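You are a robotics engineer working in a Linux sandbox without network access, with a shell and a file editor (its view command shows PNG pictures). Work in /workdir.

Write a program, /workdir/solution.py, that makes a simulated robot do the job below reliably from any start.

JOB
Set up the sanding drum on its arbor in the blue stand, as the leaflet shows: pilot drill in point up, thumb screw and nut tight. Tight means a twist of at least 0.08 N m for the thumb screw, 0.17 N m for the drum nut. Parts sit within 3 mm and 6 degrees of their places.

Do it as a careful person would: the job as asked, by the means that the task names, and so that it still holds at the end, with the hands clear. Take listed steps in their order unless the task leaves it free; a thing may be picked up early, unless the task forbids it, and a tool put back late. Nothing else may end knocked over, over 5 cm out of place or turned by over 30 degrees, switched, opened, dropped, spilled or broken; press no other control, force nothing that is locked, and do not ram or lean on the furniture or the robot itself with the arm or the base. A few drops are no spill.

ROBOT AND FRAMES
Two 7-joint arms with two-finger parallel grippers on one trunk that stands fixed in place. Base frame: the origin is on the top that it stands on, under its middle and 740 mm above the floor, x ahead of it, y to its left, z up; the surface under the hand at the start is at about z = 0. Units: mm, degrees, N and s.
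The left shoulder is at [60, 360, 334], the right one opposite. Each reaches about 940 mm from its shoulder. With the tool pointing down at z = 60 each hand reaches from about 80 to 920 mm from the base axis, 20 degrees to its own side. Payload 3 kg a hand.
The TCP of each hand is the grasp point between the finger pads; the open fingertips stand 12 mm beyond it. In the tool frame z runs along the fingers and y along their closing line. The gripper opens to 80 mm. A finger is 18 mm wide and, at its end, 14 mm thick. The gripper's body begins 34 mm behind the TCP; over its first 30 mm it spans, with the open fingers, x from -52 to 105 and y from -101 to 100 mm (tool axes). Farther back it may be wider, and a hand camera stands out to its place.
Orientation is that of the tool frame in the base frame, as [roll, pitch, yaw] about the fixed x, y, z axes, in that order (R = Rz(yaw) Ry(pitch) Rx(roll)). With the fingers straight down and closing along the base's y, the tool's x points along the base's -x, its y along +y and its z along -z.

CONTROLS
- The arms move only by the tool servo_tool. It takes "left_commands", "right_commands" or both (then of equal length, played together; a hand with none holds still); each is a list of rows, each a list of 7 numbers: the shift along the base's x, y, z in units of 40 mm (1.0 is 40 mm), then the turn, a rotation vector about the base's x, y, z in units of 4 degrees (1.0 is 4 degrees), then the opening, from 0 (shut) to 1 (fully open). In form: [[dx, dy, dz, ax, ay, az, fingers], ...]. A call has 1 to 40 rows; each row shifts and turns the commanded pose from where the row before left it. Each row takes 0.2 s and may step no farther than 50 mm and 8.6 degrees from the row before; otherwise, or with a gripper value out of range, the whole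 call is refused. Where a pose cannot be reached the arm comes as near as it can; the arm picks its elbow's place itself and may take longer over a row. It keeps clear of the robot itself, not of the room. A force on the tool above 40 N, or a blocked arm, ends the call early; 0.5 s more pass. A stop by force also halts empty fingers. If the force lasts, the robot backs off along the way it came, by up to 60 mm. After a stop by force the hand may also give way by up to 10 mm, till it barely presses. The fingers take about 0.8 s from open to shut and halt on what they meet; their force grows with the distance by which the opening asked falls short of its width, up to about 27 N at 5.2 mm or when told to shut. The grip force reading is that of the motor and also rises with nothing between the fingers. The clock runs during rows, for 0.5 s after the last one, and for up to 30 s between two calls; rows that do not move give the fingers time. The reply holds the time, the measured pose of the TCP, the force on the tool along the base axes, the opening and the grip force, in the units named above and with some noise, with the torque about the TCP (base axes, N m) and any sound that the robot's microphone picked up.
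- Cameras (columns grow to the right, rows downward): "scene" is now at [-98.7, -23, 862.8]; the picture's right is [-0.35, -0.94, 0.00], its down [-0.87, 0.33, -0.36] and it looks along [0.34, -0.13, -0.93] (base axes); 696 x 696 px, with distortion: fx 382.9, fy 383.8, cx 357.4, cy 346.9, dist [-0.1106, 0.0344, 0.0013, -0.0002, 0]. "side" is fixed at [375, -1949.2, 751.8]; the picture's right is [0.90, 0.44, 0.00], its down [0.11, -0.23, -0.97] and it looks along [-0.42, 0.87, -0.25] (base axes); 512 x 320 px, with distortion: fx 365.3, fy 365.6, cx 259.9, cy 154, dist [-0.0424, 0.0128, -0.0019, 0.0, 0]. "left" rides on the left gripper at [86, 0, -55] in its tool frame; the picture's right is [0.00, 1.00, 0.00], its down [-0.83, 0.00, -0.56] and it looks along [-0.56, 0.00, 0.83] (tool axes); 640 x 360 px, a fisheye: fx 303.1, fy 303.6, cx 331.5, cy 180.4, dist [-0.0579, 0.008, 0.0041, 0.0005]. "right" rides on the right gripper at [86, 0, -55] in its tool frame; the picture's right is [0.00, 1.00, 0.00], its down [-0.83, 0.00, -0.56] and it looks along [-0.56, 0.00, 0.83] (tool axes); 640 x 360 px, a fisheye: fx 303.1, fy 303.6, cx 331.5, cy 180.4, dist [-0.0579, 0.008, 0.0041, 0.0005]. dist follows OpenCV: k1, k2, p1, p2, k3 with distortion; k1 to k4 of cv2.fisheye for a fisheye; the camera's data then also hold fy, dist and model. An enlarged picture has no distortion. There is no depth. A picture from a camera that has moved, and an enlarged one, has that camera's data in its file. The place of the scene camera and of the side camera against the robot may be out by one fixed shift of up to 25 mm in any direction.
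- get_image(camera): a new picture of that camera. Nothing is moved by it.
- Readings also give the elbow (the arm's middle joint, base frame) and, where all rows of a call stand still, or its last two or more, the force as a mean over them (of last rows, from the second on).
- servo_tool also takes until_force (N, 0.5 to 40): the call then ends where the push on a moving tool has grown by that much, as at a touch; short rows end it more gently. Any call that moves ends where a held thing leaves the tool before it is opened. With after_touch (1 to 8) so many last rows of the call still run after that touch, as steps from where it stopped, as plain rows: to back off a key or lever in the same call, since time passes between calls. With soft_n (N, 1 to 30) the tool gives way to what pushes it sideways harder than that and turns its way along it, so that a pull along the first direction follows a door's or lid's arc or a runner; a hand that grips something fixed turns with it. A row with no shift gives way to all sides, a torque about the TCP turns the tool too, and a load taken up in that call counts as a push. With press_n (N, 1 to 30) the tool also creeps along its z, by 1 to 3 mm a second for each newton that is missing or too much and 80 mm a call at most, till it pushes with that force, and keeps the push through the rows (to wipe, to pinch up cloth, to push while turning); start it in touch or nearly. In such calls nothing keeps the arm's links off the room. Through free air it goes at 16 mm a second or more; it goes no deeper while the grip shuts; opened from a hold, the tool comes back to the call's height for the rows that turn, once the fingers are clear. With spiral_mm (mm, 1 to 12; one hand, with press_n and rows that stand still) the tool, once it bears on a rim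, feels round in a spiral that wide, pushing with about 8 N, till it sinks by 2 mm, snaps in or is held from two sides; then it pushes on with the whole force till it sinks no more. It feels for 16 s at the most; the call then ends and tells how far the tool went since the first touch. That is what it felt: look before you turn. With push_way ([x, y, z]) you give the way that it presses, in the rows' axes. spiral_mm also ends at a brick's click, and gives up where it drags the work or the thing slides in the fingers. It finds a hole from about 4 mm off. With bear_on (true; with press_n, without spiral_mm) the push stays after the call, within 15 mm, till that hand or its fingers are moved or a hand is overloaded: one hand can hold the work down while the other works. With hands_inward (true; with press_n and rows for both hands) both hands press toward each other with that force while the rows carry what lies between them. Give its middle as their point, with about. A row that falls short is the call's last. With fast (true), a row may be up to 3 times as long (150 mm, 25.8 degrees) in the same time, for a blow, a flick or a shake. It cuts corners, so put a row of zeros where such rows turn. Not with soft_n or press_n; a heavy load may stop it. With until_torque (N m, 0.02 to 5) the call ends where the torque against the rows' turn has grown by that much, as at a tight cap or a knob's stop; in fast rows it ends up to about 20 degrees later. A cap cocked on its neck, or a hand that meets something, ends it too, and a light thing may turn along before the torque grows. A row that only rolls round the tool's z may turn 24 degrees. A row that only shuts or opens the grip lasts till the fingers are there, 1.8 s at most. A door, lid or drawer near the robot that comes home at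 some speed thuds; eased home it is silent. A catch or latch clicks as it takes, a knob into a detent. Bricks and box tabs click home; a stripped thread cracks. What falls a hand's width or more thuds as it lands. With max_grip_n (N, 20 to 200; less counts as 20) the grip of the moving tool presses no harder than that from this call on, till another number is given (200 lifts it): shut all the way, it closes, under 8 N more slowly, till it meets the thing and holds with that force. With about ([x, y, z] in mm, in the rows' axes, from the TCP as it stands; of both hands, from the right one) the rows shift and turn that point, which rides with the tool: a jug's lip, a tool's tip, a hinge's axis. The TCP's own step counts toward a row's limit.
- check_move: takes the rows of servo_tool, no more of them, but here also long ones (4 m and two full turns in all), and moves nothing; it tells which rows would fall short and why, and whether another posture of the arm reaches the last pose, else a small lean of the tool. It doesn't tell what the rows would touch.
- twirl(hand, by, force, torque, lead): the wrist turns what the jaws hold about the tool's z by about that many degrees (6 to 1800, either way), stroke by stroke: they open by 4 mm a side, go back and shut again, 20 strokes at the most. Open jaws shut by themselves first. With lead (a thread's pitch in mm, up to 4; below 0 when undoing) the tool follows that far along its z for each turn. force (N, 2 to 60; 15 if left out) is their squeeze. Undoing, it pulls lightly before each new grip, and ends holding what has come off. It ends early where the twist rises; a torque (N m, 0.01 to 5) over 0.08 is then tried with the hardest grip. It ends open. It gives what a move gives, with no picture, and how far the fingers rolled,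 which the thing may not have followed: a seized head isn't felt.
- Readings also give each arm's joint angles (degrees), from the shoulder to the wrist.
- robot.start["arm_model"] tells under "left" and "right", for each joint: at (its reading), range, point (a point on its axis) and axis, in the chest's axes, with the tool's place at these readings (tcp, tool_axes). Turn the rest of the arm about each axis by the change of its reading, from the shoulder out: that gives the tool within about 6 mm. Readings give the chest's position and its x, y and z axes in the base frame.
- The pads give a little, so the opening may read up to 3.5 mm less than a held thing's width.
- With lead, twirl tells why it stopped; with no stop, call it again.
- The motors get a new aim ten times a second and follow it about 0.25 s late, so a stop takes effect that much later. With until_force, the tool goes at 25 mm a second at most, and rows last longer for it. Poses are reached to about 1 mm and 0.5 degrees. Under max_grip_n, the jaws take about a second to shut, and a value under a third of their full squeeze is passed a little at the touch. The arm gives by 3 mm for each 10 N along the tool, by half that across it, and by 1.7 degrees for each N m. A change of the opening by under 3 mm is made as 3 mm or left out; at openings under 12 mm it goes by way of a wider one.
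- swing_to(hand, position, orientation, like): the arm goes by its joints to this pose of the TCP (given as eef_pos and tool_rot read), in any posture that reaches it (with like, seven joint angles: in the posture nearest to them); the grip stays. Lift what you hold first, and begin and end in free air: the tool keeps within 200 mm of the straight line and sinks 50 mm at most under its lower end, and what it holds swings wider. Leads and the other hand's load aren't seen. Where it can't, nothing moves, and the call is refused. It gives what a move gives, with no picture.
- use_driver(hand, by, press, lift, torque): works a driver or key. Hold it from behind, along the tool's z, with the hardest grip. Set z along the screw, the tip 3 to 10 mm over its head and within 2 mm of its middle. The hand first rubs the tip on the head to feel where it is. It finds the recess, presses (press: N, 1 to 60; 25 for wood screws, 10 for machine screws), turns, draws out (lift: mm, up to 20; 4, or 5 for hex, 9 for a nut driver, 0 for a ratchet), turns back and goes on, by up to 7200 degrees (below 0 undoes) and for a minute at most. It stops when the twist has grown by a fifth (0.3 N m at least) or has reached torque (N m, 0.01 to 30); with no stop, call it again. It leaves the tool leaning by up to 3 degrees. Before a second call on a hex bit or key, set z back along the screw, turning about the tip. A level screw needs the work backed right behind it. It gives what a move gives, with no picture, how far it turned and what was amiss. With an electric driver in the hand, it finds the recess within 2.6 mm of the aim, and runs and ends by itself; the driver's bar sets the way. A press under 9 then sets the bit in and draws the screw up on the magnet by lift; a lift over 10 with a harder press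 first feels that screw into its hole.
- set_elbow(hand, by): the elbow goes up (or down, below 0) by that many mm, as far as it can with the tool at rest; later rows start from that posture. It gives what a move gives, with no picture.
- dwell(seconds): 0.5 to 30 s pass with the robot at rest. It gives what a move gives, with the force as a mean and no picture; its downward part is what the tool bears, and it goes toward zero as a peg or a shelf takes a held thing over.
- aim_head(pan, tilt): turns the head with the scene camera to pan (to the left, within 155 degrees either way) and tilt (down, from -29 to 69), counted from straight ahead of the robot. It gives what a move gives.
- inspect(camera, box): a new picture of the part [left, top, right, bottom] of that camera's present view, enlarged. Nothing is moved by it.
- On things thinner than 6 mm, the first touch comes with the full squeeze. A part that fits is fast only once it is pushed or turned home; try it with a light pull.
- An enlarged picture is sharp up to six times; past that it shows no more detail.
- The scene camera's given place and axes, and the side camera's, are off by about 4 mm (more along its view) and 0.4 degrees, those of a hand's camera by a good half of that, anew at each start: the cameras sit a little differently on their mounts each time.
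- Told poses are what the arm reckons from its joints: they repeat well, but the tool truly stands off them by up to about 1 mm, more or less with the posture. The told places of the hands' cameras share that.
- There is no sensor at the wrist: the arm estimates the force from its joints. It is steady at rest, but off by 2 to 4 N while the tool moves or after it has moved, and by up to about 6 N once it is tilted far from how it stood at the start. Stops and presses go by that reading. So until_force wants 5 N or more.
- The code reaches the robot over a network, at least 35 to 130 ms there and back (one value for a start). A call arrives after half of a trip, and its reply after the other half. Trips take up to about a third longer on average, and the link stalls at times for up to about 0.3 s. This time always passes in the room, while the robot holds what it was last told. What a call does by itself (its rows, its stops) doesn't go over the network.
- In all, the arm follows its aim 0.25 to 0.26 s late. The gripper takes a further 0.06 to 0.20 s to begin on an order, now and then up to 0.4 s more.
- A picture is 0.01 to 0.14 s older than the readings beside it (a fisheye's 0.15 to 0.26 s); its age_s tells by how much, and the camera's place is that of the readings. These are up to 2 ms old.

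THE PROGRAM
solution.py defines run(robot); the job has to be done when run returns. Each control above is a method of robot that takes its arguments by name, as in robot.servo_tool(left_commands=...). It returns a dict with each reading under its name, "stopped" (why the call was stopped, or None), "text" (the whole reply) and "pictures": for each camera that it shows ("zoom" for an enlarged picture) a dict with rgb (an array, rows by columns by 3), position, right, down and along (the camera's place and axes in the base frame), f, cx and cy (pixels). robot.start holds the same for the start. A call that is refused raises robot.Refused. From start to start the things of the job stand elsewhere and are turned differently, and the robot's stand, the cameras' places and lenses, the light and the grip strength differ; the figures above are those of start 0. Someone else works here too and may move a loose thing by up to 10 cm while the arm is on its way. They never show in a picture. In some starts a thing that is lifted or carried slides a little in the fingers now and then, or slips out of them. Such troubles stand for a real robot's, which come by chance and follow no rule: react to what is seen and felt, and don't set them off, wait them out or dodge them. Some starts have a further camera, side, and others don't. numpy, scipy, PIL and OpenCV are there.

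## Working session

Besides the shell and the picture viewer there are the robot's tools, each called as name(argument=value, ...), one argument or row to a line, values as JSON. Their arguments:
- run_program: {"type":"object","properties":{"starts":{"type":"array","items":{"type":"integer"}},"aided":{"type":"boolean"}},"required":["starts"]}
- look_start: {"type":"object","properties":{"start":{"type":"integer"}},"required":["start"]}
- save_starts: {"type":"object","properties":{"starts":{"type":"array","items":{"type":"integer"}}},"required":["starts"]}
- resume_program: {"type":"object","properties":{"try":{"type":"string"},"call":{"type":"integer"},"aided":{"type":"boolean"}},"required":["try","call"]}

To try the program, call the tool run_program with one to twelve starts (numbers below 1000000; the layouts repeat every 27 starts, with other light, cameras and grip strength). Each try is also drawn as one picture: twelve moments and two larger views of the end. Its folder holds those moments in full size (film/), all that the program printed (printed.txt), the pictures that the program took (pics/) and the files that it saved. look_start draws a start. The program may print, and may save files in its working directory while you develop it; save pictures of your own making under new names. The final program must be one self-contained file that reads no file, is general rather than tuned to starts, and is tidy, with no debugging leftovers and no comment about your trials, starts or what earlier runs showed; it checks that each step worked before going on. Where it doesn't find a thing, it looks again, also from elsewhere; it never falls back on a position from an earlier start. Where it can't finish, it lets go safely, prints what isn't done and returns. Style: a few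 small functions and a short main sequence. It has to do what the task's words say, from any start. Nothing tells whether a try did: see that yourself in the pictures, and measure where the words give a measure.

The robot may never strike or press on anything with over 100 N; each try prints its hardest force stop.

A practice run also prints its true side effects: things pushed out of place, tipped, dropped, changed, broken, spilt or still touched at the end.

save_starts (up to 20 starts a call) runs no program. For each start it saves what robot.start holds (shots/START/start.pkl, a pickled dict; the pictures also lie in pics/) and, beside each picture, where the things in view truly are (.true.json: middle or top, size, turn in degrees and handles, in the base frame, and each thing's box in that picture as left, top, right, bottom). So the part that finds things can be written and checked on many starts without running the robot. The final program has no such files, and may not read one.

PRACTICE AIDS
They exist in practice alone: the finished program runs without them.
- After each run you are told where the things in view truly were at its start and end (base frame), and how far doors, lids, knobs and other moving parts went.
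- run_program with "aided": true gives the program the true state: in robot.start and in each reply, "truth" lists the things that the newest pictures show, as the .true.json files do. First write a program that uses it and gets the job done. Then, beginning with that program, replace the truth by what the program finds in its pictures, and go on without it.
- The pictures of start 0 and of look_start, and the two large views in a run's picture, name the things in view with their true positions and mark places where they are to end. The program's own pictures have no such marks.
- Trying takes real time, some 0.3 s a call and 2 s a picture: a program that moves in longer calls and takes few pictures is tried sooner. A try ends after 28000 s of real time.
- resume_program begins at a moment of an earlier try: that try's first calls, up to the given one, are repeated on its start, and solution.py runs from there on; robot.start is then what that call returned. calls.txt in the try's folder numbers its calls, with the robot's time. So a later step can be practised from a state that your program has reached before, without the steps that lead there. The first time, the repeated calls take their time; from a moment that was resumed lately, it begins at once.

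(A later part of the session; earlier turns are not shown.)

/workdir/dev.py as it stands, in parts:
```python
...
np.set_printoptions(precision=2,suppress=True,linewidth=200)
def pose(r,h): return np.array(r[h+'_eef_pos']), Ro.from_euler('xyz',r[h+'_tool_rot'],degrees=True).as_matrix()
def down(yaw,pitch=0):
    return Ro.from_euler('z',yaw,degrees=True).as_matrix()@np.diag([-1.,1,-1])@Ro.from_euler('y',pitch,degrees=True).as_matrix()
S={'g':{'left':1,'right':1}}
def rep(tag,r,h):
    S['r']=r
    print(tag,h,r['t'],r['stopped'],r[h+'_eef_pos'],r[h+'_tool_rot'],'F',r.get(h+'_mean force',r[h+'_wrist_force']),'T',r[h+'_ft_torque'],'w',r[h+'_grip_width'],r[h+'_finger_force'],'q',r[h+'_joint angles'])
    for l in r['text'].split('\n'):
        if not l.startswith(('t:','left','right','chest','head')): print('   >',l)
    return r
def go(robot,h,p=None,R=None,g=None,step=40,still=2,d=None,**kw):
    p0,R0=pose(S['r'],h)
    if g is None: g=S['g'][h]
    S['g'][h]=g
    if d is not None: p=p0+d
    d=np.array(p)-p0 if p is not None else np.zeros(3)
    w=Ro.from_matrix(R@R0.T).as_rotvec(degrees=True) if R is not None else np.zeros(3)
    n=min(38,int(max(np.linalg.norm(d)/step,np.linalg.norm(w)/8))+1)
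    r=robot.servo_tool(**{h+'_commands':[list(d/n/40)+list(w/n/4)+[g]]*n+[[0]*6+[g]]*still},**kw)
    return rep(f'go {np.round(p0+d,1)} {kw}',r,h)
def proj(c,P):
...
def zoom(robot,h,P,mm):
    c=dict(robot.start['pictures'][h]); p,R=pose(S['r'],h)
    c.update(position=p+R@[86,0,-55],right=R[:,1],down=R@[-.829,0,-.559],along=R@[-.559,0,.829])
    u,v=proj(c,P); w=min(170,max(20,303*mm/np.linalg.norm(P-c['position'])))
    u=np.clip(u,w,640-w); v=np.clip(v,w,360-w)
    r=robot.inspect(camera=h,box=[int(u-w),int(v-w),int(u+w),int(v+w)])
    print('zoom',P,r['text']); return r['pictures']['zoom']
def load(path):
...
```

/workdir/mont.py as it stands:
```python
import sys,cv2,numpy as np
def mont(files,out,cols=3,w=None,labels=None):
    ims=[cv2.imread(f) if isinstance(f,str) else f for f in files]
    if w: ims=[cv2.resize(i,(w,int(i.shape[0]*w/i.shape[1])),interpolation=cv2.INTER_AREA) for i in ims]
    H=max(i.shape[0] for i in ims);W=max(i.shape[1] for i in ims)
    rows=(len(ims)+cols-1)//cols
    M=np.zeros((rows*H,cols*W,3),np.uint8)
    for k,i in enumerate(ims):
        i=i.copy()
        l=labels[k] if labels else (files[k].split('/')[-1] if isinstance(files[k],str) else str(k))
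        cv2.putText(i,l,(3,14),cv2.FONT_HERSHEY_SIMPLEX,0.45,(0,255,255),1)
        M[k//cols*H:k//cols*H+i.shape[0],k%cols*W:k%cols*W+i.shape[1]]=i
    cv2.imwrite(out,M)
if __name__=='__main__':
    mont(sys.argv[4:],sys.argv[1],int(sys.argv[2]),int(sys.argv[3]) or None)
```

View /workdir/v/a.png

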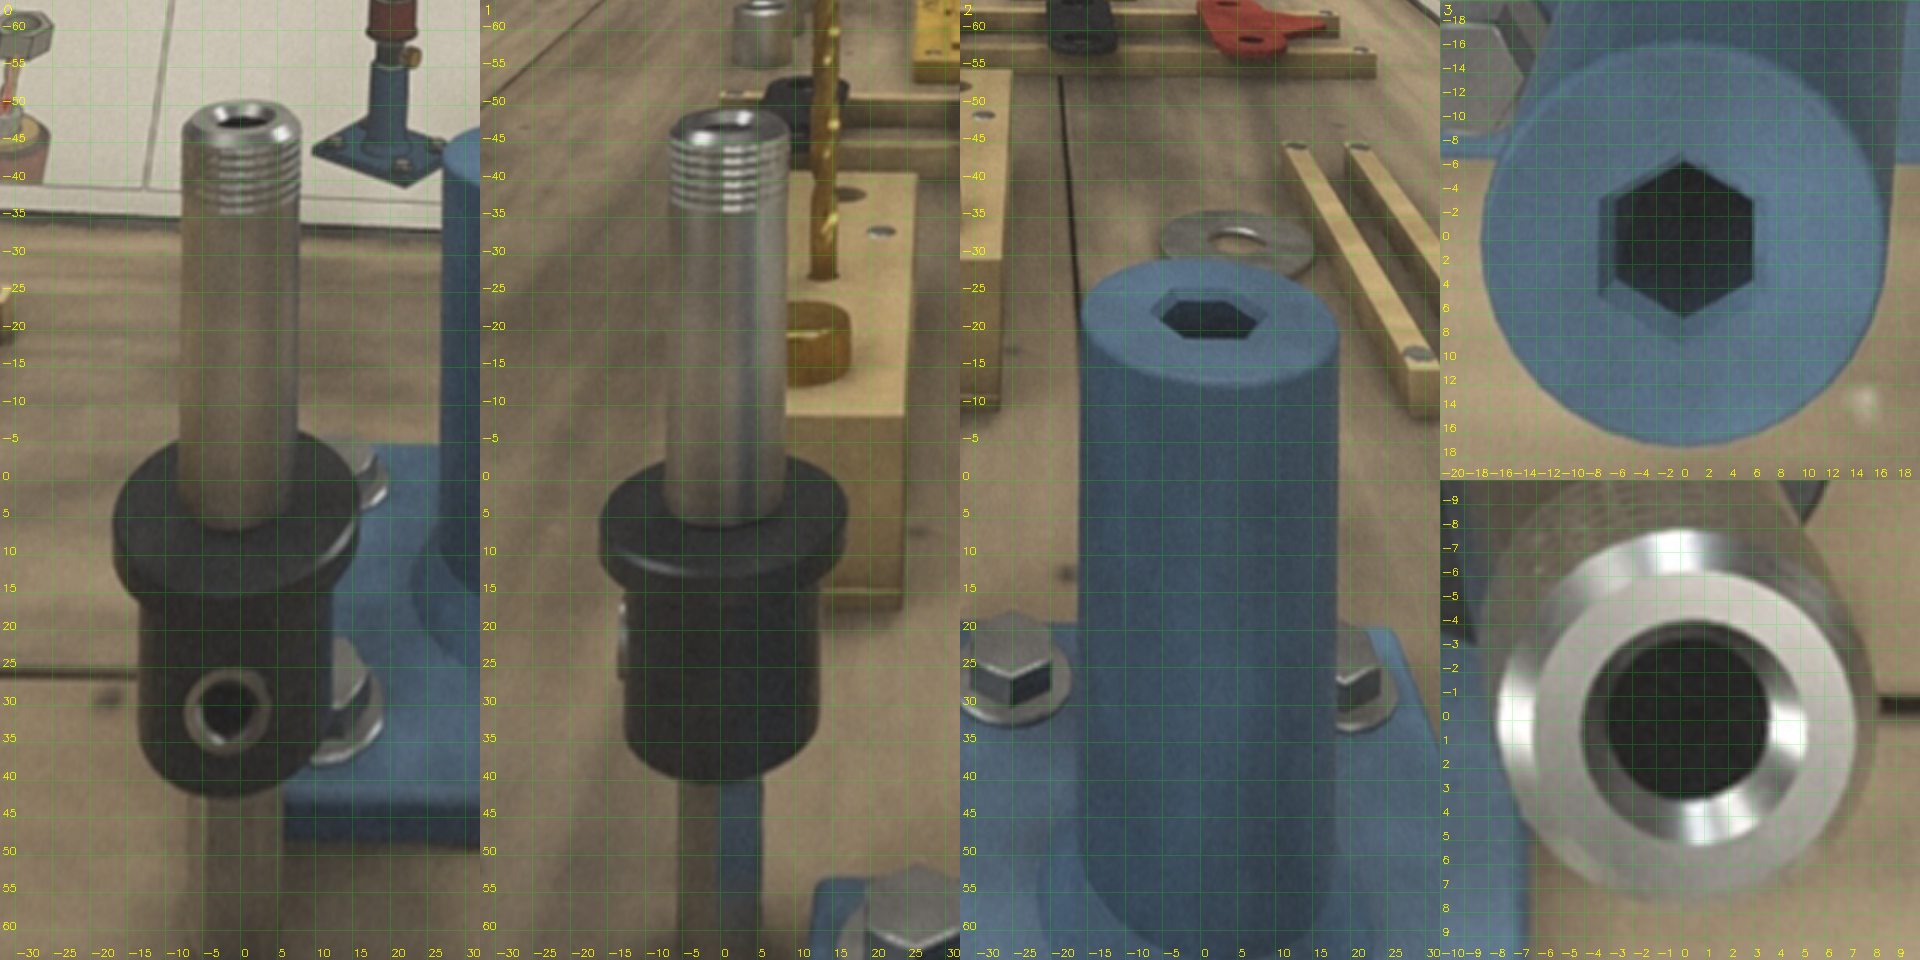

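View /workdir/v/b.png

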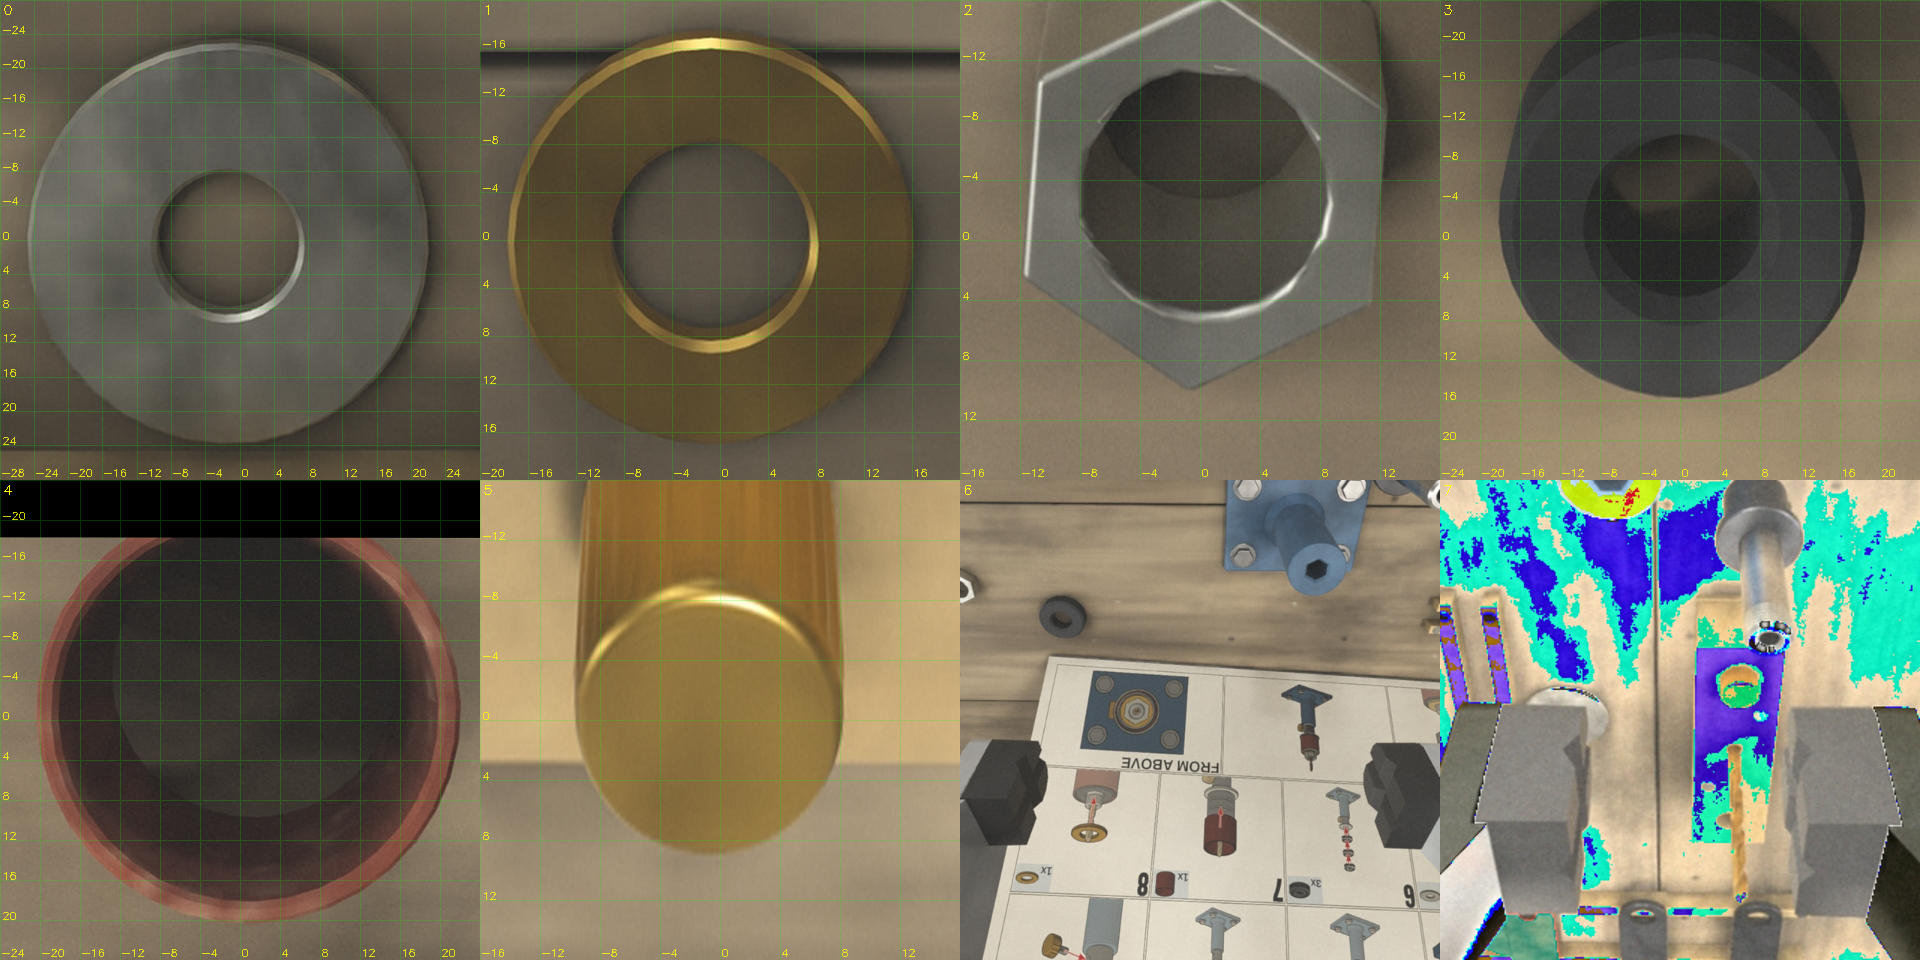

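```bash
cd /workdir
cat > solution.py <<'EOF'
import sys; sys.path.insert(0,'/workdir')
from dev import *
def run(robot):
    S['r']=robot.start
    go(robot,'left',[400,250,350],down(0))
    go(robot,'right',[380,-200,250],down(0))
    h='right'
    def raw(d,n=1,still=2,w=(0,0,0)):
        r=robot.servo_tool(right_commands=[list(np.array(d)/40/n)+list(np.array(w)/4/n)+[1]]*n+[[0]*6+[1]]*still); S['r']=r
        print(d,w,r['t'],r[h+'_eef_pos'],r[h+'_tool_rot'],r.get(h+'_mean force'),r[h+'_ft_torque'])
    for i in range(4): raw([0,0,0])
    for i in range(8): raw([0.2,0,0])
    for i in range(6): raw([0,-0.5,0])
    for i in range(6): raw([0,0,-0.3])
    for i in range(6): raw([0,0,-3*(-1)**i])
    for i in range(6): raw([10*(-1)**i,0,0],still=0)
    for i in range(6): raw([0,0,-20*(-1)**i],n=5)
    for i in range(4): raw([0,0,0],w=(0,0,30*(-1)**i),n=5)
    for i in range(4): raw([0,0,0],w=(0.2,0,0))
    for i in range(3): rep('dwell',robot.dwell(seconds=1),h)
EOF
```

```text
(no output)
```

run_program(
  starts=[0],
)

```text
start 0: the program ran to its end; ended at 76 s after 55 calls; force stops 0; side effects: none; picture: runs/006_start0/film.png
truly, at the start (base frame, mm): sanding arbor middle [303.0, -89.0, 55.0], turned -177.0 degrees; pilot drill middle [305.0, 60.0, 59.0], turned 90.0 degrees; wide washer middle [394.0, 79.0, 2.0], turned 88.0 degrees; rubber ring middle [296.0, -218.0, 6.0], turned 103.0 degrees; rubber ring middle [267.0, -367.0, 6.0], turned -67.0 degrees; rubber ring middle [440.0, -320.0, 6.0], turned -71.0 degrees; sanding sleeve middle [197.0, -221.0, 18.0], turned -137.0 degrees; brass washer middle [159.0, 123.0, 2.0], turned -140.0 degrees; thumb screw middle [305.0, 10.0, 34.0], turned 90.0 degrees; drum nut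 middle [411.0, -397.0, 6.0], turned 86.0 degrees; leaflet middle [595.0, -138.0, 133.0], turned -94.0 degrees; spur plate middle [442.0, 290.0, 14.0], turned -90.0 degrees
truly, at the end (base frame, mm): sanding arbor middle [303.0, -89.0, 55.0], turned -177.0 degrees; pilot drill middle [305.0, 60.0, 59.0], turned 90.0 degrees; wide washer middle [394.0, 79.0, 2.0], turned 88.0 degrees; rubber ring middle [296.0, -218.0, 6.0], turned 103.0 degrees; rubber ring middle [267.0, -367.0, 6.0], turned -67.0 degrees; rubber ring middle [440.0, -320.0, 6.0], turned -71.0 degrees; sanding sleeve middle [197.0, -221.0, 18.0], turned -137.0 degrees; brass washer middle [159.0, 123.0, 2.0], turned -140.0 degrees; thumb screw middle [305.0, 10.0, 34.0], turned 90.0 degrees; drum nut middle [411.0, -397.0, 6.0], turned 86.0 degrees; leaflet middle [595.0, -138.0, 133.0], turned -94.0 degrees; spur plate middle [442.0, 290.0, 14.0], turned -90.0 degrees; inner plate middle [355.0, 290.0, 14.0], turned -90.0 degrees; inner plate middle [280.0, 290.0, 14.0], turned -90.0 degrees; lock collar middle [465.0, 417.0, 6.0], turned 90.0 degrees; chain roller middle [250.0, 429.0, 13.0], turned 90.0 degrees
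81.3, -203.3, 248.0] [180.0, 0.0, 179.8] None [0.18, 0.06, -0.16]
[10, 0, 0] (0, 0, 0) 43.9 [391.7, -203.3, 247.9] [180.0, -0.1, 179.9] None [-0.22, 0.05, -0.05]
[-10, 0, 0] (0, 0, 0) 44.6 [381.8, -203.4, 247.8] [179.9, 0.0, 179.8] None [-0.02, 0.12, -0.11]
[10, 0, 0] (0, 0, 0) 45.4 [391.2, -203.3, 247.6] [180.0, -0.1, 179.9] None [-0.11, -0.07, -0.02]
[-10, 0, 0] (0, 0, 0) 46.3 [381.9, -203.5, 247.8] [179.9, 0.0, 179.8] None [-0.05, 0.31, -0.12]
[0, 0, -20] (0, 0, 0) 48.3 [381.2, -203.1, 228.4] [180.0, 0.0, 179.8] [-0.12, -0.42, 0.72] [0.09, -0.01, 0.19]
[0, 0, 20] (0, 0, 0) 50.3 [381.2, -203.3, 248.2] [180.0, 0.0, 179.8] [-0.29, 0.69, 0.44] [-0.12, 0.02, -0.17]
[0, 0, -20] (0, 0, 0) 52.3 [381.2, -203.3, 228.4] [180.0, 0.0, 179.8] [0.49, 0.0, 1.74] [-0.07, 0.08, 0.13]
[0, 0, 20] (0, 0, 0) 54.3 [380.8, -203.4, 248.0] [180.0, 0.0, 179.9] [0.03, 0.7, 0.33] [-0.15, 0.03, -0.19]
[0, 0, -20] (0, 0, 0) 56.3 [381.1, -203.4, 227.8] [180.0, 0.0, 179.8] [0.19, 0.04, 1.33] [-0.02, 0.02, 0.06]
[0, 0, 20] (0, 0, 0) 58.3 [381.0, -203.5, 247.6] [180.0, 0.0, 179.9] [0.28, 1.73, -0.16] [-0.26, 0.06, -0.26]
[0, 0, 0] (0, 0, 30) 60.2 [381.0, -203.7, 248.2] [179.9, 0.0, -149.9] [-0.32, -0.21, 0.05] [-0.03, 0.07, -0.15]
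[0, 0, 0] (0, 0, -30) 62.2 [381.2, -203.4, 247.8] [179.9, -0.1, 179.9] [0.23, 0.78, 0.06] [-0.1, 0.06, -0.14]
[0, 0, 0] (0, 0, 30) 64.2 [381.2, -203.3, 247.7] [179.9, 0.0, -150.0] [-0.13, 0.29, 1.22] [0.05, 0.07, -0.03]
[0, 0, 0] (0, 0, -30) 66.3 [381.4, -203.4, 248.3] [-180.0, -0.1, 179.8] [-0.04, -0.53, -0.41] [0.07, 0.01, -0.01]
[0, 0, 0] (0.2, 0, 0) 67.5 [381.4, -203.4, 248.2] [-180.0, -0.1, 179.8] [-0.05, -0.65, -0.61] [0.07, 0.03, -0.01]
[0, 0, 0] (0.2, 0, 0) 68.6 [381.3, -203.5, 248.2] [179.5, 0.1, 179.8] [-0.58, -0.61, -0.83] [0.11, -0.07, 0.03]
[0, 0, 0] (0.2, 0, 0) 69.8 [381.3, -203.5, 248.2] [179.5, 0.1, 179.8] [-0.65, -0.63, -0.95] [0.1, -0.08, 0.03]
[0, 0, 0] (0.2, 0, 0) 71.0 [381.3, -203.5, 248.2] [179.5, 0.1, 179.8] [-0.64, -0.61, -0.95] [0.1, -0.07, 0.03]
dwell right 72.6 None [381.3, -203.5, 248.2] [179.5, 0.1, 179.8] F [-0.64, -0.61, -0.96] T [0.1, -0.07, 0.03] w 79.9 0.0 q [2.1, -29.6, 25.1, 159.1, 16.7, 49.0, 13.4]
dwell right 74.2 None [381.3, -203.5, 248.2] [179.5, 0.1, 179.8] F [-0.64, -0.6, -0.96] T [0.1, -0.06, 0.03] w 79.9 0.1 q [2.1, -29.6, 25.1, 159.1, 16.7, 49.0, 13.4]
dwell right 75.8 None [381.3, -203.5, 248.2] [179.5, 0.1, 179.8] F [-0.62, -0.6, -0.95] T [0.1, -0.08, 0.03] w 79.9 0.1 q [2.1, -29.6, 25.1, 159.1, 16.7, 49.0, 13.4]
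```

```bash
cd /workdir; cat $(ls -d runs/* | tail -1)/printed.txt | cut -c1-200
```

```text
go [400. 250. 350.] {} left 2.8 None [399.7, 250.0, 349.8] [-179.9, 0.1, 180.0] F [-0.85, -0.08, 0.45] T [0.11, 0.05, 0.17] w 79.9 0.0 q [19.3, -35.2, -1.2, 149.6, -0.7, 65.6, 18.6]
go [ 380. -200.  250.] {} right 5.6 None [379.4, -200.9, 249.9] [180.0, 0.0, 179.9] F [0.06, 0.97, 1.1] T [-0.02, 0.01, -0.08] w 79.9 0.1 q [3.0, -29.7, 24.8, 158.9, 15.9, 49.5, 14.6]
[0, 0, 0] (0, 0, 0) 6.8 [379.5, -201.0, 249.9] [180.0, 0.0, 179.8] [0.16, 0.76, 1.42] [0.0, 0.03, -0.09]
[0, 0, 0] (0, 0, 0) 8.0 [379.5, -201.0, 249.9] [180.0, 0.0, 179.9] [0.18, 0.75, 1.41] [0.0, 0.02, -0.08]
[0, 0, 0] (0, 0, 0) 9.1 [379.5, -201.0, 249.9] [180.0, 0.0, 179.8] [0.17, 0.72, 1.41] [-0.01, 0.02, -0.08]
[0, 0, 0] (0, 0, 0) 10.3 [379.5, -201.0, 249.9] [180.0, 0.0, 179.8] [0.15, 0.72, 1.41] [-0.01, 0.02, -0.09]
[0.2, 0, 0] (0, 0, 0) 11.5 [379.5, -201.0, 249.9] [180.0, 0.0, 179.8] [0.15, 0.74, 1.39] [-0.02, 0.02, -0.09]
[0.2, 0, 0] (0, 0, 0) 12.7 [379.5, -201.0, 249.9] [180.0, 0.0, 179.8] [0.19, 0.75, 1.41] [0.0, 0.02, -0.09]
[0.2, 0, 0] (0, 0, 0) 13.9 [380.2, -200.3, 249.9] [180.0, 0.0, 179.8] [-1.01, 0.43, 0.69] [-0.05, -0.13, -0.07]
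[0.2, 0, 0] (0, 0, 0) 15.1 [380.2, -200.3, 249.9] [180.0, 0.0, 179.8] [-1.11, 0.29, 0.85] [-0.04, -0.12, -0.07]
[0.2, 0, 0] (0, 0, 0) 16.3 [380.2, -200.3, 249.9] [180.0, 0.0, 179.8] [-1.11, 0.27, 0.84] [-0.04, -0.13, -0.07]
[0.2, 0, 0] (0, 0, 0) 17.6 [380.2, -200.3, 249.9] [180.0, 0.0, 179.8] [-1.12, 0.33, 0.83] [-0.05, -0.12, -0.07]
[0.2, 0, 0] (0, 0, 0) 18.8 [381.2, -200.7, 249.9] [180.0, 0.0, 179.8] [-1.22, 0.44, 0.65] [-0.11, -0.15, -0.02]
[0.2, 0, 0] (0, 0, 0) 20.0 [381.2, -200.7, 249.9] [180.0, 0.0, 179.8] [-1.22, 0.45, 0.64] [-0.12, -0.16, -0.03]
[0, -0.5, 0] (0, 0, 0) 21.2 [381.2, -200.7, 249.9] [180.0, 0.0, 179.8] [-1.24, 0.42, 0.66] [-0.11, -0.15, -0.02]
[0, -0.5, 0] (0, 0, 0) 22.4 [380.9, -201.6, 250.1] [180.0, 0.0, 179.8] [-0.42, 0.46, 1.96] [-0.04, -0.02, -0.06]
[0, -0.5, 0] (0, 0, 0) 23.6 [380.9, -201.5, 250.1] [180.0, 0.0, 179.8] [-0.41, 0.56, 2.05] [-0.05, -0.02, -0.06]
[0, -0.5, 0] (0, 0, 0) 24.7 [381.1, -202.4, 250.0] [180.0, 0.0, 179.8] [-0.71, 0.55, 0.63] [-0.13, -0.02, 0.05]
[0, -0.5, 0] (0, 0, 0) 25.9 [381.1, -202.4, 250.0] [180.0, 0.0, 179.8] [-0.81, 0.43, 0.65] [-0.13, -0.03, 0.05]
[0, -0.5, 0] (0, 0, 0) 27.1 [380.9, -203.1, 249.8] [180.0, 0.0, 179.8] [-0.31, 1.0, 0.61] [-0.11, 0.09, -0.05]
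[0, 0, -0.3] (0, 0, 0) 28.3 [380.9, -203.0, 249.8] [180.0, 0.0, 179.8] [-0.33, 0.99, 0.6] [-0.12, 0.09, -0.05]
[0, 0, -0.3] (0, 0, 0) 29.5 [380.9, -203.1, 249.8] [180.0, 0.0, 179.8] [-0.31, 0.98, 0.62] [-0.11, 0.1, -0.05]
[0, 0, -0.3] (0, 0, 0) 30.8 [380.8, -203.2, 248.8] [180.0, 0.0, 179.8] [0.71, 0.16, 0.03] [0.05, 0.21, 0.05]
[0, 0, -0.3] (0, 0, 0) 32.0 [380.8, -203.2, 248.8] [180.0, 0.0, 179.8] [0.7, 0.18, 0.02] [0.05, 0.22, 0.05]
[0, 0, -0.3] (0, 0, 0) 33.2 [380.8, -203.3, 248.8] [180.0, 0.0, 179.8] [0.69, 0.14, 0.04] [0.05, 0.21, 0.05]
[0, 0, -0.3] (0, 0, 0) 34.4 [380.9, -203.3, 247.9] [180.0, 0.0, 179.8] [0.48, 0.27, 0.45] [0.09, 0.14, 0.05]
[0, 0, -3] (0, 0, 0) 35.5 [380.9, -203.3, 244.9] [180.0, 0.0, 179.8] [0.13, 1.18, 0.72] [-0.08, 0.12, 0.11]
[0, 0, 3] (0, 0, 0) 36.7 [380.7, -203.3, 248.3] [180.0, 0.0, 179.9] [0.42, 1.2, -0.21] [-0.06, 0.04, -0.11]
[0, 0, -3] (0, 0, 0) 37.9 [381.0, -203.2, 245.8] [180.0, 0.0, 179.8] [-0.14, -0.31, 0.85] [0.05, -0.05, 0.0]
[0, 0, 3] (0, 0, 0) 39.1 [381.1, -203.4, 248.2] [180.0, 0.0, 179.8] [-0.8, 0.06, 1.34] [-0.06, -0.07, -0.12]
[0, 0, -3] (0, 0, 0) 40.3 [381.3, -203.3, 245.5] [180.0, 0.0, 179.8] [0.61, 0.7, 0.51] [0.0, 0.08, -0.05]
[0, 0, 3] (0, 0, 0) 41.5 [381.1, -203.1, 247.9] [180.0, 0.0, 179.8] [-0.61, 0.24, 0.47] [-0.03, -0.07, -0.15]
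[10, 0, 0] (0, 0, 0) 42.3 [391.5, -203.4, 247.7] [180.0, -0.1, 179.9] None [-0.3, 0.0, -0.03]
[-10, 0, 0] (0, 0, 0) 43.1 [381.3, -203.3, 248.0] [180.0, 0.0, 179.8] None [0.18, 0.06, -0.16]
[10, 0, 0] (0, 0, 0) 43.9 [391.7, -203.3, 247.9] [180.0, -0.1, 179.9] None [-0.22, 0.05, -0.05]
[-10, 0, 0] (0, 0, 0) 44.6 [381.8, -203.4, 247.8] [179.9, 0.0, 179.8] None [-0.02, 0.12, -0.11]
[10, 0, 0] (0, 0, 0) 45.4 [391.2, -203.3, 247.6] [180.0, -0.1, 179.9] None [-0.11, -0.07, -0.02]
[-10, 0, 0] (0, 0, 0) 46.3 [381.9, -203.5, 247.8] [179.9, 0.0, 179.8] None [-0.05, 0.31, -0.12]
[0, 0, -20] (0, 0, 0) 48.3 [381.2, -203.1, 228.4] [180.0, 0.0, 179.8] [-0.12, -0.42, 0.72] [0.09, -0.01, 0.19]
[0, 0, 20] (0, 0, 0) 50.3 [381.2, -203.3, 248.2] [180.0, 0.0, 179.8] [-0.29, 0.69, 0.44] [-0.12, 0.02, -0.17]
[0, 0, -20] (0, 0, 0) 52.3 [381.2, -203.3, 228.4] [180.0, 0.0, 179.8] [0.49, 0.0, 1.74] [-0.07, 0.08, 0.13]
[0, 0, 20] (0, 0, 0) 54.3 [380.8, -203.4, 248.0] [180.0, 0.0, 179.9] [0.03, 0.7, 0.33] [-0.15, 0.03, -0.19]
[0, 0, -20] (0, 0, 0) 56.3 [381.1, -203.4, 227.8] [180.0, 0.0, 179.8] [0.19, 0.04, 1.33] [-0.02, 0.02, 0.06]
[0, 0, 20] (0, 0, 0) 58.3 [381.0, -203.5, 247.6] [180.0, 0.0, 179.9] [0.28, 1.73, -0.16] [-0.26, 0.06, -0.26]
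[0, 0, 0] (0, 0, 30) 60.2 [381.0, -203.7, 248.2] [179.9, 0.0, -149.9] [-0.32, -0.21, 0.05] [-0.03, 0.07, -0.15]
[0, 0, 0] (0, 0, -30) 62.2 [381.2, -203.4, 247.8] [179.9, -0.1, 179.9] [0.23, 0.78, 0.06] [-0.1, 0.06, -0.14]
[0, 0, 0] (0, 0, 30) 64.2 [381.2, -203.3, 247.7] [179.9, 0.0, -150.0] [-0.13, 0.29, 1.22] [0.05, 0.07, -0.03]
[0, 0, 0] (0, 0, -30) 66.3 [381.4, -203.4, 248.3] [-180.0, -0.1, 179.8] [-0.04, -0.53, -0.41] [0.07, 0.01, -0.01]
[0, 0, 0] (0.2, 0, 0) 67.5 [381.4, -203.4, 248.2] [-180.0, -0.1, 179.8] [-0.05, -0.65, -0.61] [0.07, 0.03, -0.01]
[0, 0, 0] (0.2, 0, 0) 68.6 [381.3, -203.5, 248.2] [179.5, 0.1, 179.8] [-0.58, -0.61, -0.83] [0.11, -0.07, 0.03]
[0, 0, 0] (0.2, 0, 0) 69.8 [381.3, -203.5, 248.2] [179.5, 0.1, 179.8] [-0.65, -0.63, -0.95] [0.1, -0.08, 0.03]
[0, 0, 0] (0.2, 0, 0) 71.0 [381.3, -203.5, 248.2] [179.5, 0.1, 179.8] [-0.64, -0.61, -0.95] [0.1, -0.07, 0.03]
dwell right 72.6 None [381.3, -203.5, 248.2] [179.5, 0.1, 179.8] F [-0.64, -0.61, -0.96] T [0.1, -0.07, 0.03] w 79.9 0.0 q [2.1, -29.6, 25.1, 159.1, 16.7, 49.0, 13.4]
dwell right 74.2 None [381.3, -203.5, 248.2] [179.5, 0.1, 179.8] F [-0.64, -0.6, -0.96] T [0.1, -0.06, 0.03] w 79.9 0.1 q [2.1, -29.6, 25.1, 159.1, 16.7, 49.0, 13.4]
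dwell right 75.8 None [381.3, -203.5, 248.2] [179.5, 0.1, 179.8] F [-0.62, -0.6, -0.95] T [0.1, -0.08, 0.03] w 79.9 0.1 q [2.1, -29.6, 25.1, 159.1, 16.7, 49.0, 13.4]
```

```bash
cd /workdir; python3 - <<'EOF'
s=open('dev.py').read()
s=s.replace("""    p0,R0=pose(S['r'],h)
    if g is None""","""    p0,R0=S.get(h) or pose(S['r'],h)
    if g is None""")
s=s.replace("""    return rep(f'go {np.round(p0+d,1)} {kw}',r,h)""","""    S[h]=(p0+d,Ro.from_rotvec(w,degrees=True).as_matrix()@R0)
    if r['stopped'] or 'press_n' in kw or np.linalg.norm(pose(r,h)[0]-S[h][0])>3: S[h]=None
    return rep(f'go {np.round(p0+d,1)} {kw or ""}',r,h)""")
s=s.replace("    print('zoom',P,r['text']); return","    return")
open('dev.py','w').write(s)
EOF
cat > solution.py <<'EOF'
import sys; sys.path.insert(0,'/workdir')
from dev import *
A=np.array
def run(robot):
    S['r']=robot.start
    h='right'
    go(robot,'left',[400,250,350],down(0))
    go(robot,h,[400,-200,300],down(0))
    go(robot,h,[303,-89,200],down(-43),0.5)
    go(robot,h,[303,-89,102])
    zoom(robot,h,A([303,-89,90]),35)
    go(robot,h,g=0,still=6)
    zoom(robot,h,A([303,-89,90]),35)
    go(robot,h,[303,-89,210])
    zoom(robot,h,A([303,-89,170]),60)
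    go(robot,h,[355,-135,200],down(44))
    go(robot,'left',[355,100,200],down(-90,-40))
    go(robot,h,[355,-135,189])
    zoom(robot,h,A([355,-135,120]),60)
    zoom(robot,'left',A([355,-135,100]),40)
    go(robot,h,[355,-135,150],until_force=6,step=4)
    zoom(robot,'left',A([355,-135,100]),40)
    go(robot,h,press_n=10,spiral_mm=3,still=4)
    zoom(robot,'left',A([355,-135,100]),40)
    go(robot,h,g=0.5,still=4)
    go(robot,h,d=[0,0,60])
    zoom(robot,'left',A([355,-135,130]),60)
    go(robot,'left',[400,300,300],down(0))
    go(robot,h,[305,60,220],down(0),0.4)
    go(robot,h,[305,60,95])
    zoom(robot,h,A([305,60,90]),35)
    go(robot,h,g=0,still=6)
    zoom(robot,h,A([305,60,90]),35)
    go(robot,h,[305,60,280])
    go(robot,h,[355,-135,270])
    go(robot,'left',[355,100,260],down(-90,-40))
    go(robot,h,[355,-135,263])
    zoom(robot,h,A([355,-135,200]),40)
    zoom(robot,'left',A([355,-135,190]),40)
    go(robot,h,[355,-135,175],until_force=6,step=4)
    zoom(robot,'left',A([355,-135,190]),40)
    go(robot,h,press_n=8,spiral_mm=3,still=4)
    zoom(robot,'left',A([355,-135,190]),40)
    go(robot,h,g=0.4,still=4)
    go(robot,h,d=[0,0,60])
    zoom(robot,'left',A([355,-135,150]),70)
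EOF
```

```text
(no output)
```

run_program(
  starts=[0],
)

```text
start 0: the program ran to its end; ended at 81 s after 40 calls; force stops 0; side effects: none; picture: runs/007_start0/film.png
truly, at the start (base frame, mm): sanding arbor middle [303.0, -89.0, 55.0], turned -177.0 degrees; pilot drill middle [305.0, 60.0, 59.0], turned 90.0 degrees; wide washer middle [394.0, 79.0, 2.0], turned 88.0 degrees; rubber ring middle [296.0, -218.0, 6.0], turned 103.0 degrees; rubber ring middle [267.0, -367.0, 6.0], turned -67.0 degrees; rubber ring middle [440.0, -320.0, 6.0], turned -71.0 degrees; sanding sleeve middle [197.0, -221.0, 18.0], turned -137.0 degrees; brass washer middle [159.0, 123.0, 2.0], turned -140.0 degrees; thumb screw middle [305.0, 10.0, 34.0], turned 90.0 degrees; drum nut middle [411.0, -397.0, 6.0], turned 86.0 degrees; leaflet middle [595.0, -138.0, 133.0], turned -94.0 degrees; spur plate middle [442.0, 290.0, 14.0], turned -90.0 degrees
truly, at the end (base frame, mm): sanding arbor middle [355.0, -135.0, 110.0], turned -88.0 degrees; pilot drill middle [355.0, -135.0, 144.0], turned 101.0 degrees; wide washer middle [394.0, 79.0, 2.0], turned 88.0 degrees; rubber ring middle [296.0, -218.0, 6.0], turned 103.0 degrees; rubber ring middle [267.0, -367.0, 6.0], turned -67.0 degrees; rubber ring middle [440.0, -320.0, 6.0], turned -71.0 degrees; sanding sleeve middle [197.0, -221.0, 18.0], turned -137.0 degrees; brass washer middle [159.0, 123.0, 2.0], turned -140.0 degrees; thumb screw middle [305.0, 10.0, 34.0], turned 90.0 degrees; drum nut middle [411.0, -397.0, 6.0], turned 86.0 degrees; leaflet middle [595.0, -138.0, 133.0], turned -94.0 degrees; inner plate middle [355.0, 290.0, 14.0], turned -90.0 degrees; inner plate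 middle [280.0, 290.0, 14.0], turned -90.0 degrees; spur plate middle [442.0, 290.0, 14.0], turned -90.0 degrees; lock collar middle [465.0, 417.0, 6.0], turned 90.0 degrees; chain roller middle [250.0, 429.0, 13.0], turned 90.0 degrees
.9, -34.7, -1.9, 156.7, -1.5, 57.9, 10.8]
go [305.  60. 220.]  right 41.0 None [304.4, 61.1, 220.4] [179.8, 0.3, -179.8] F [-0.1, -0.13, -0.02] T [0.08, -0.12, -0.07] w 31.6 0.1 q [2.5, -2.3, 57.5, 138.2, 2.6, 42.7, 57.8]
go [305.  60.  95.]  right 42.8 None [304.5, 60.3, 94.6] [179.8, 0.3, -179.8] F [0.74, 0.79, -0.04] T [-0.15, 0.14, -0.01] w 31.6 0.1 q [12.7, 22.1, 43.2, 138.5, -32.9, 28.7, 83.0]
go [305.  60.  95.]  right 45.3 None [304.5, 60.3, 94.5] [179.8, 0.3, -179.8] F [0.66, 0.43, 0.23] T [-0.17, 0.14, 0.0] w 5.6 26.9 q [12.7, 22.1, 43.2, 138.5, -32.9, 28.7, 83.0]
go [305.  60. 280.]  right 47.5 None [304.6, 60.3, 279.5] [179.8, 0.3, -179.8] F [-0.76, -0.29, 0.66] T [0.01, 0.1, -0.25] w 5.6 27.6 q [1.3, -12.8, 57.3, 134.6, 13.4, 52.9, 49.6]
go [ 355. -135.  270.]  right 49.7 None [354.0, -134.3, 269.7] [179.8, 0.3, -179.7] F [0.33, -0.62, 1.19] T [0.0, 0.18, 0.04] w 5.6 27.0 q [3.3, -32.1, 34.6, 155.0, 21.8, 54.0, 20.2]
go [355. 100. 260.]  left 53.3 None [355.0, 99.6, 259.8] [179.7, 40.0, 89.8] F [-0.44, -0.09, 1.4] T [0.2, -0.08, 0.09] w 79.9 0.0 q [75.8, -37.9, -45.4, 167.8, 22.3, 19.0, -78.2]
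go [ 355. -135.  263.]  right 54.5 None [354.0, -134.5, 263.2] [179.8, 0.3, -179.8] F [-0.16, 0.36, -0.15] T [-0.05, 0.07, 0.11] w 5.6 26.8 q [3.3, -31.3, 34.9, 155.5, 22.0, 52.7, 20.3]
go [ 355. -135.  175.] {'until_force': 6} right 60.0 stopped in row 24 (right hand): the force on the tool changed by as much as was asked; the commanded pose now lies on the row's line, as far along as the tool got [354.7, -134.6, 179.9] [179.8, 0.3, -179.8] F [-0.4, -0.8, 2.0] T [0.02, 0.15, -0.12] w 5.6 27.0 q [0.7, -18.3, 40.5, 160.3, 20.6, 35.2, 22.5]
   > stopped in row 24 (right hand): the force on the tool changed by as much as was asked; the commanded pose now lies on the row's line, as far along as the tool got
go [ 354.7 -134.6  179.9] {'press_n': 8, 'spiral_mm': 3} right 77.1 None [354.6, -134.9, 178.5] [179.8, 0.7, -179.6] F [-0.58, 0.03, 8.04] T [-0.08, -0.04, -0.1] w 5.5 27.2 q [1.6, -17.9, 39.6, 160.6, 19.8, 34.3, 23.0]
   > the right tool went since the first touch: [0.0, -0.3, -1.2]
go [ 354.6 -134.9  178.5]  right 79.6 None [354.5, -134.9, 178.5] [179.9, 0.7, -179.5] F [-0.12, 0.42, 1.75] T [-0.12, -0.02, -0.14] w 32.3 0.0 q [1.6, -18.0, 39.6, 160.6, 19.8, 34.4, 23.0]
go [ 354.6 -134.9  238.5]  right 81.0 None [353.6, -135.0, 235.5] [179.7, 0.2, 180.0] F [-0.48, 0.65, 0.51] T [-0.04, 0.05, -0.09] w 32.3 0.1 q [4.3, -27.5, 35.1, 157.7, 21.5, 47.1, 21.4]
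```

```bash
cd /workdir; R=$(ls -d runs/* | tail -1); cat $R/printed.txt | sed 's/ q .*//' | cut -c1-260; python3 mont.py v/a.png 5 384 $R/pics/*zoom.png
```

```text
go [400. 250. 350.]  left 2.8 None [399.8, 249.7, 349.5] [-179.9, 0.1, 180.0] F [-1.07, 0.18, 0.28] T [-0.02, 0.07, 0.1] w 79.9 0.0
go [ 400. -200.  300.]  right 5.4 None [399.8, -200.0, 299.8] [180.0, 0.0, 179.9] F [0.23, 0.34, 0.9] T [0.0, 0.07, -0.09] w 79.9 0.0
go [303. -89. 200.]  right 7.6 None [302.6, -88.7, 199.5] [-179.9, 0.1, 136.9] F [-0.46, 0.23, 1.33] T [0.02, -0.15, -0.03] w 40.0 0.1
go [303. -89. 102.]  right 9.3 None [302.7, -89.0, 102.2] [-179.9, 0.1, 136.9] F [0.37, -0.23, 1.04] T [-0.02, 0.11, -0.06] w 40.0 0.1
go [303. -89. 102.]  right 11.8 None [302.7, -89.0, 102.1] [-180.0, 0.1, 136.9] F [0.63, -0.74, 1.33] T [0.01, 0.07, -0.07] w 15.7 26.5
go [303. -89. 210.]  right 13.7 None [302.0, -89.1, 209.8] [-179.9, 0.1, 136.9] F [-0.42, 0.57, -0.96] T [-0.17, 0.17, -0.11] w 15.7 26.6
go [ 355. -135.  200.]  right 17.2 None [354.2, -135.2, 200.0] [179.9, 0.0, -136.0] F [-0.93, 0.77, -0.96] T [-0.12, -0.04, -0.05] w 15.7 27.0
go [355. 100. 200.]  left 20.8 None [355.0, 100.0, 200.2] [179.8, 40.1, 89.7] F [-0.23, -1.29, 0.59] T [0.17, -0.15, 0.11] w 79.9 0.1
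go [ 355. -135.  189.]  right 22.0 None [353.9, -135.0, 189.1] [179.9, 0.0, -135.9] F [0.14, 0.71, -1.67] T [-0.07, -0.05, 0.03] w 15.7 27.3
go [ 355. -135.  150.] {'until_force': 6} right 23.4 stopped in row 3 (right hand): the force on the tool changed by as much as was asked; the commanded pose now lies on the row's line, as far along as the tool got [354.5, -135.1, 184.5] [179.9, 0.0, -135.9] F
   > stopped in row 3 (right hand): the force on the tool changed by as much as was asked; the commanded pose now lies on the row's line, as far along as the tool got
go [ 354.5 -135.1  184.5] {'press_n': 10, 'spiral_mm': 3} right 31.9 stopped in row 5 (right hand): it sank and bears again, or is held from two sides; the commanded pose is now the measured one [352.9, -135.4, 156.9] [-179.1, 0.4, -137.1] F [0.13, -0.22, 4.48
   > the right tool went since the first touch: [-2.1, -0.2, 0.0]
   > stopped in row 5 (right hand): it sank and bears again, or is held from two sides; the commanded pose is now the measured one
go [ 352.9 -135.4  156.9]  right 33.8 None [352.9, -135.4, 156.9] [-179.1, 0.4, -137.1] F [0.68, 0.43, 0.1] T [-0.04, 0.0, -0.09] w 39.8 0.1
go [ 352.9 -135.4  216.9]  right 35.1 None [352.3, -135.4, 217.0] [-179.1, 0.4, -137.1] F [0.18, 0.09, 0.01] T [-0.01, 0.21, -0.26] w 39.8 0.1
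go [400. 300. 300.]  left 38.8 None [400.3, 300.6, 300.4] [179.8, 0.1, 179.7] F [-0.7, 0.28, 0.84] T [-0.01, -0.09, 0.0] w 79.9 0.1
go [305.  60. 220.]  right 41.0 None [304.4, 61.1, 220.4] [179.8, 0.3, -179.8] F [-0.1, -0.13, -0.02] T [0.08, -0.12, -0.07] w 31.6 0.1
go [305.  60.  95.]  right 42.8 None [304.5, 60.3, 94.6] [179.8, 0.3, -179.8] F [0.74, 0.79, -0.04] T [-0.15, 0.14, -0.01] w 31.6 0.1
go [305.  60.  95.]  right 45.3 None [304.5, 60.3, 94.5] [179.8, 0.3, -179.8] F [0.66, 0.43, 0.23] T [-0.17, 0.14, 0.0] w 5.6 26.9
go [305.  60. 280.]  right 47.5 None [304.6, 60.3, 279.5] [179.8, 0.3, -179.8] F [-0.76, -0.29, 0.66] T [0.01, 0.1, -0.25] w 5.6 27.6
go [ 355. -135.  270.]  right 49.7 None [354.0, -134.3, 269.7] [179.8, 0.3, -179.7] F [0.33, -0.62, 1.19] T [0.0, 0.18, 0.04] w 5.6 27.0
go [355. 100. 260.]  left 53.3 None [355.0, 99.6, 259.8] [179.7, 40.0, 89.8] F [-0.44, -0.09, 1.4] T [0.2, -0.08, 0.09] w 79.9 0.0
go [ 355. -135.  263.]  right 54.5 None [354.0, -134.5, 263.2] [179.8, 0.3, -179.8] F [-0.16, 0.36, -0.15] T [-0.05, 0.07, 0.11] w 5.6 26.8
go [ 355. -135.  175.] {'until_force': 6} right 60.0 stopped in row 24 (right hand): the force on the tool changed by as much as was asked; the commanded pose now lies on the row's line, as far along as the tool got [354.7, -134.6, 179.9] [179.8, 0.3, -179.8] 
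   > stopped in row 24 (right hand): the force on the tool changed by as much as was asked; the commanded pose now lies on the row's line, as far along as the tool got
go [ 354.7 -134.6  179.9] {'press_n': 8, 'spiral_mm': 3} right 77.1 None [354.6, -134.9, 178.5] [179.8, 0.7, -179.6] F [-0.58, 0.03, 8.04] T [-0.08, -0.04, -0.1] w 5.5 27.2
   > the right tool went since the first touch: [0.0, -0.3, -1.2]
go [ 354.6 -134.9  178.5]  right 79.6 None [354.5, -134.9, 178.5] [179.9, 0.7, -179.5] F [-0.12, 0.42, 1.75] T [-0.12, -0.02, -0.14] w 32.3 0.0
go [ 354.6 -134.9  238.5]  right 81.0 None [353.6, -135.0, 235.5] [179.7, 0.2, 180.0] F [-0.48, 0.65, 0.51] T [-0.04, 0.05, -0.09] w 32.3 0.1
```

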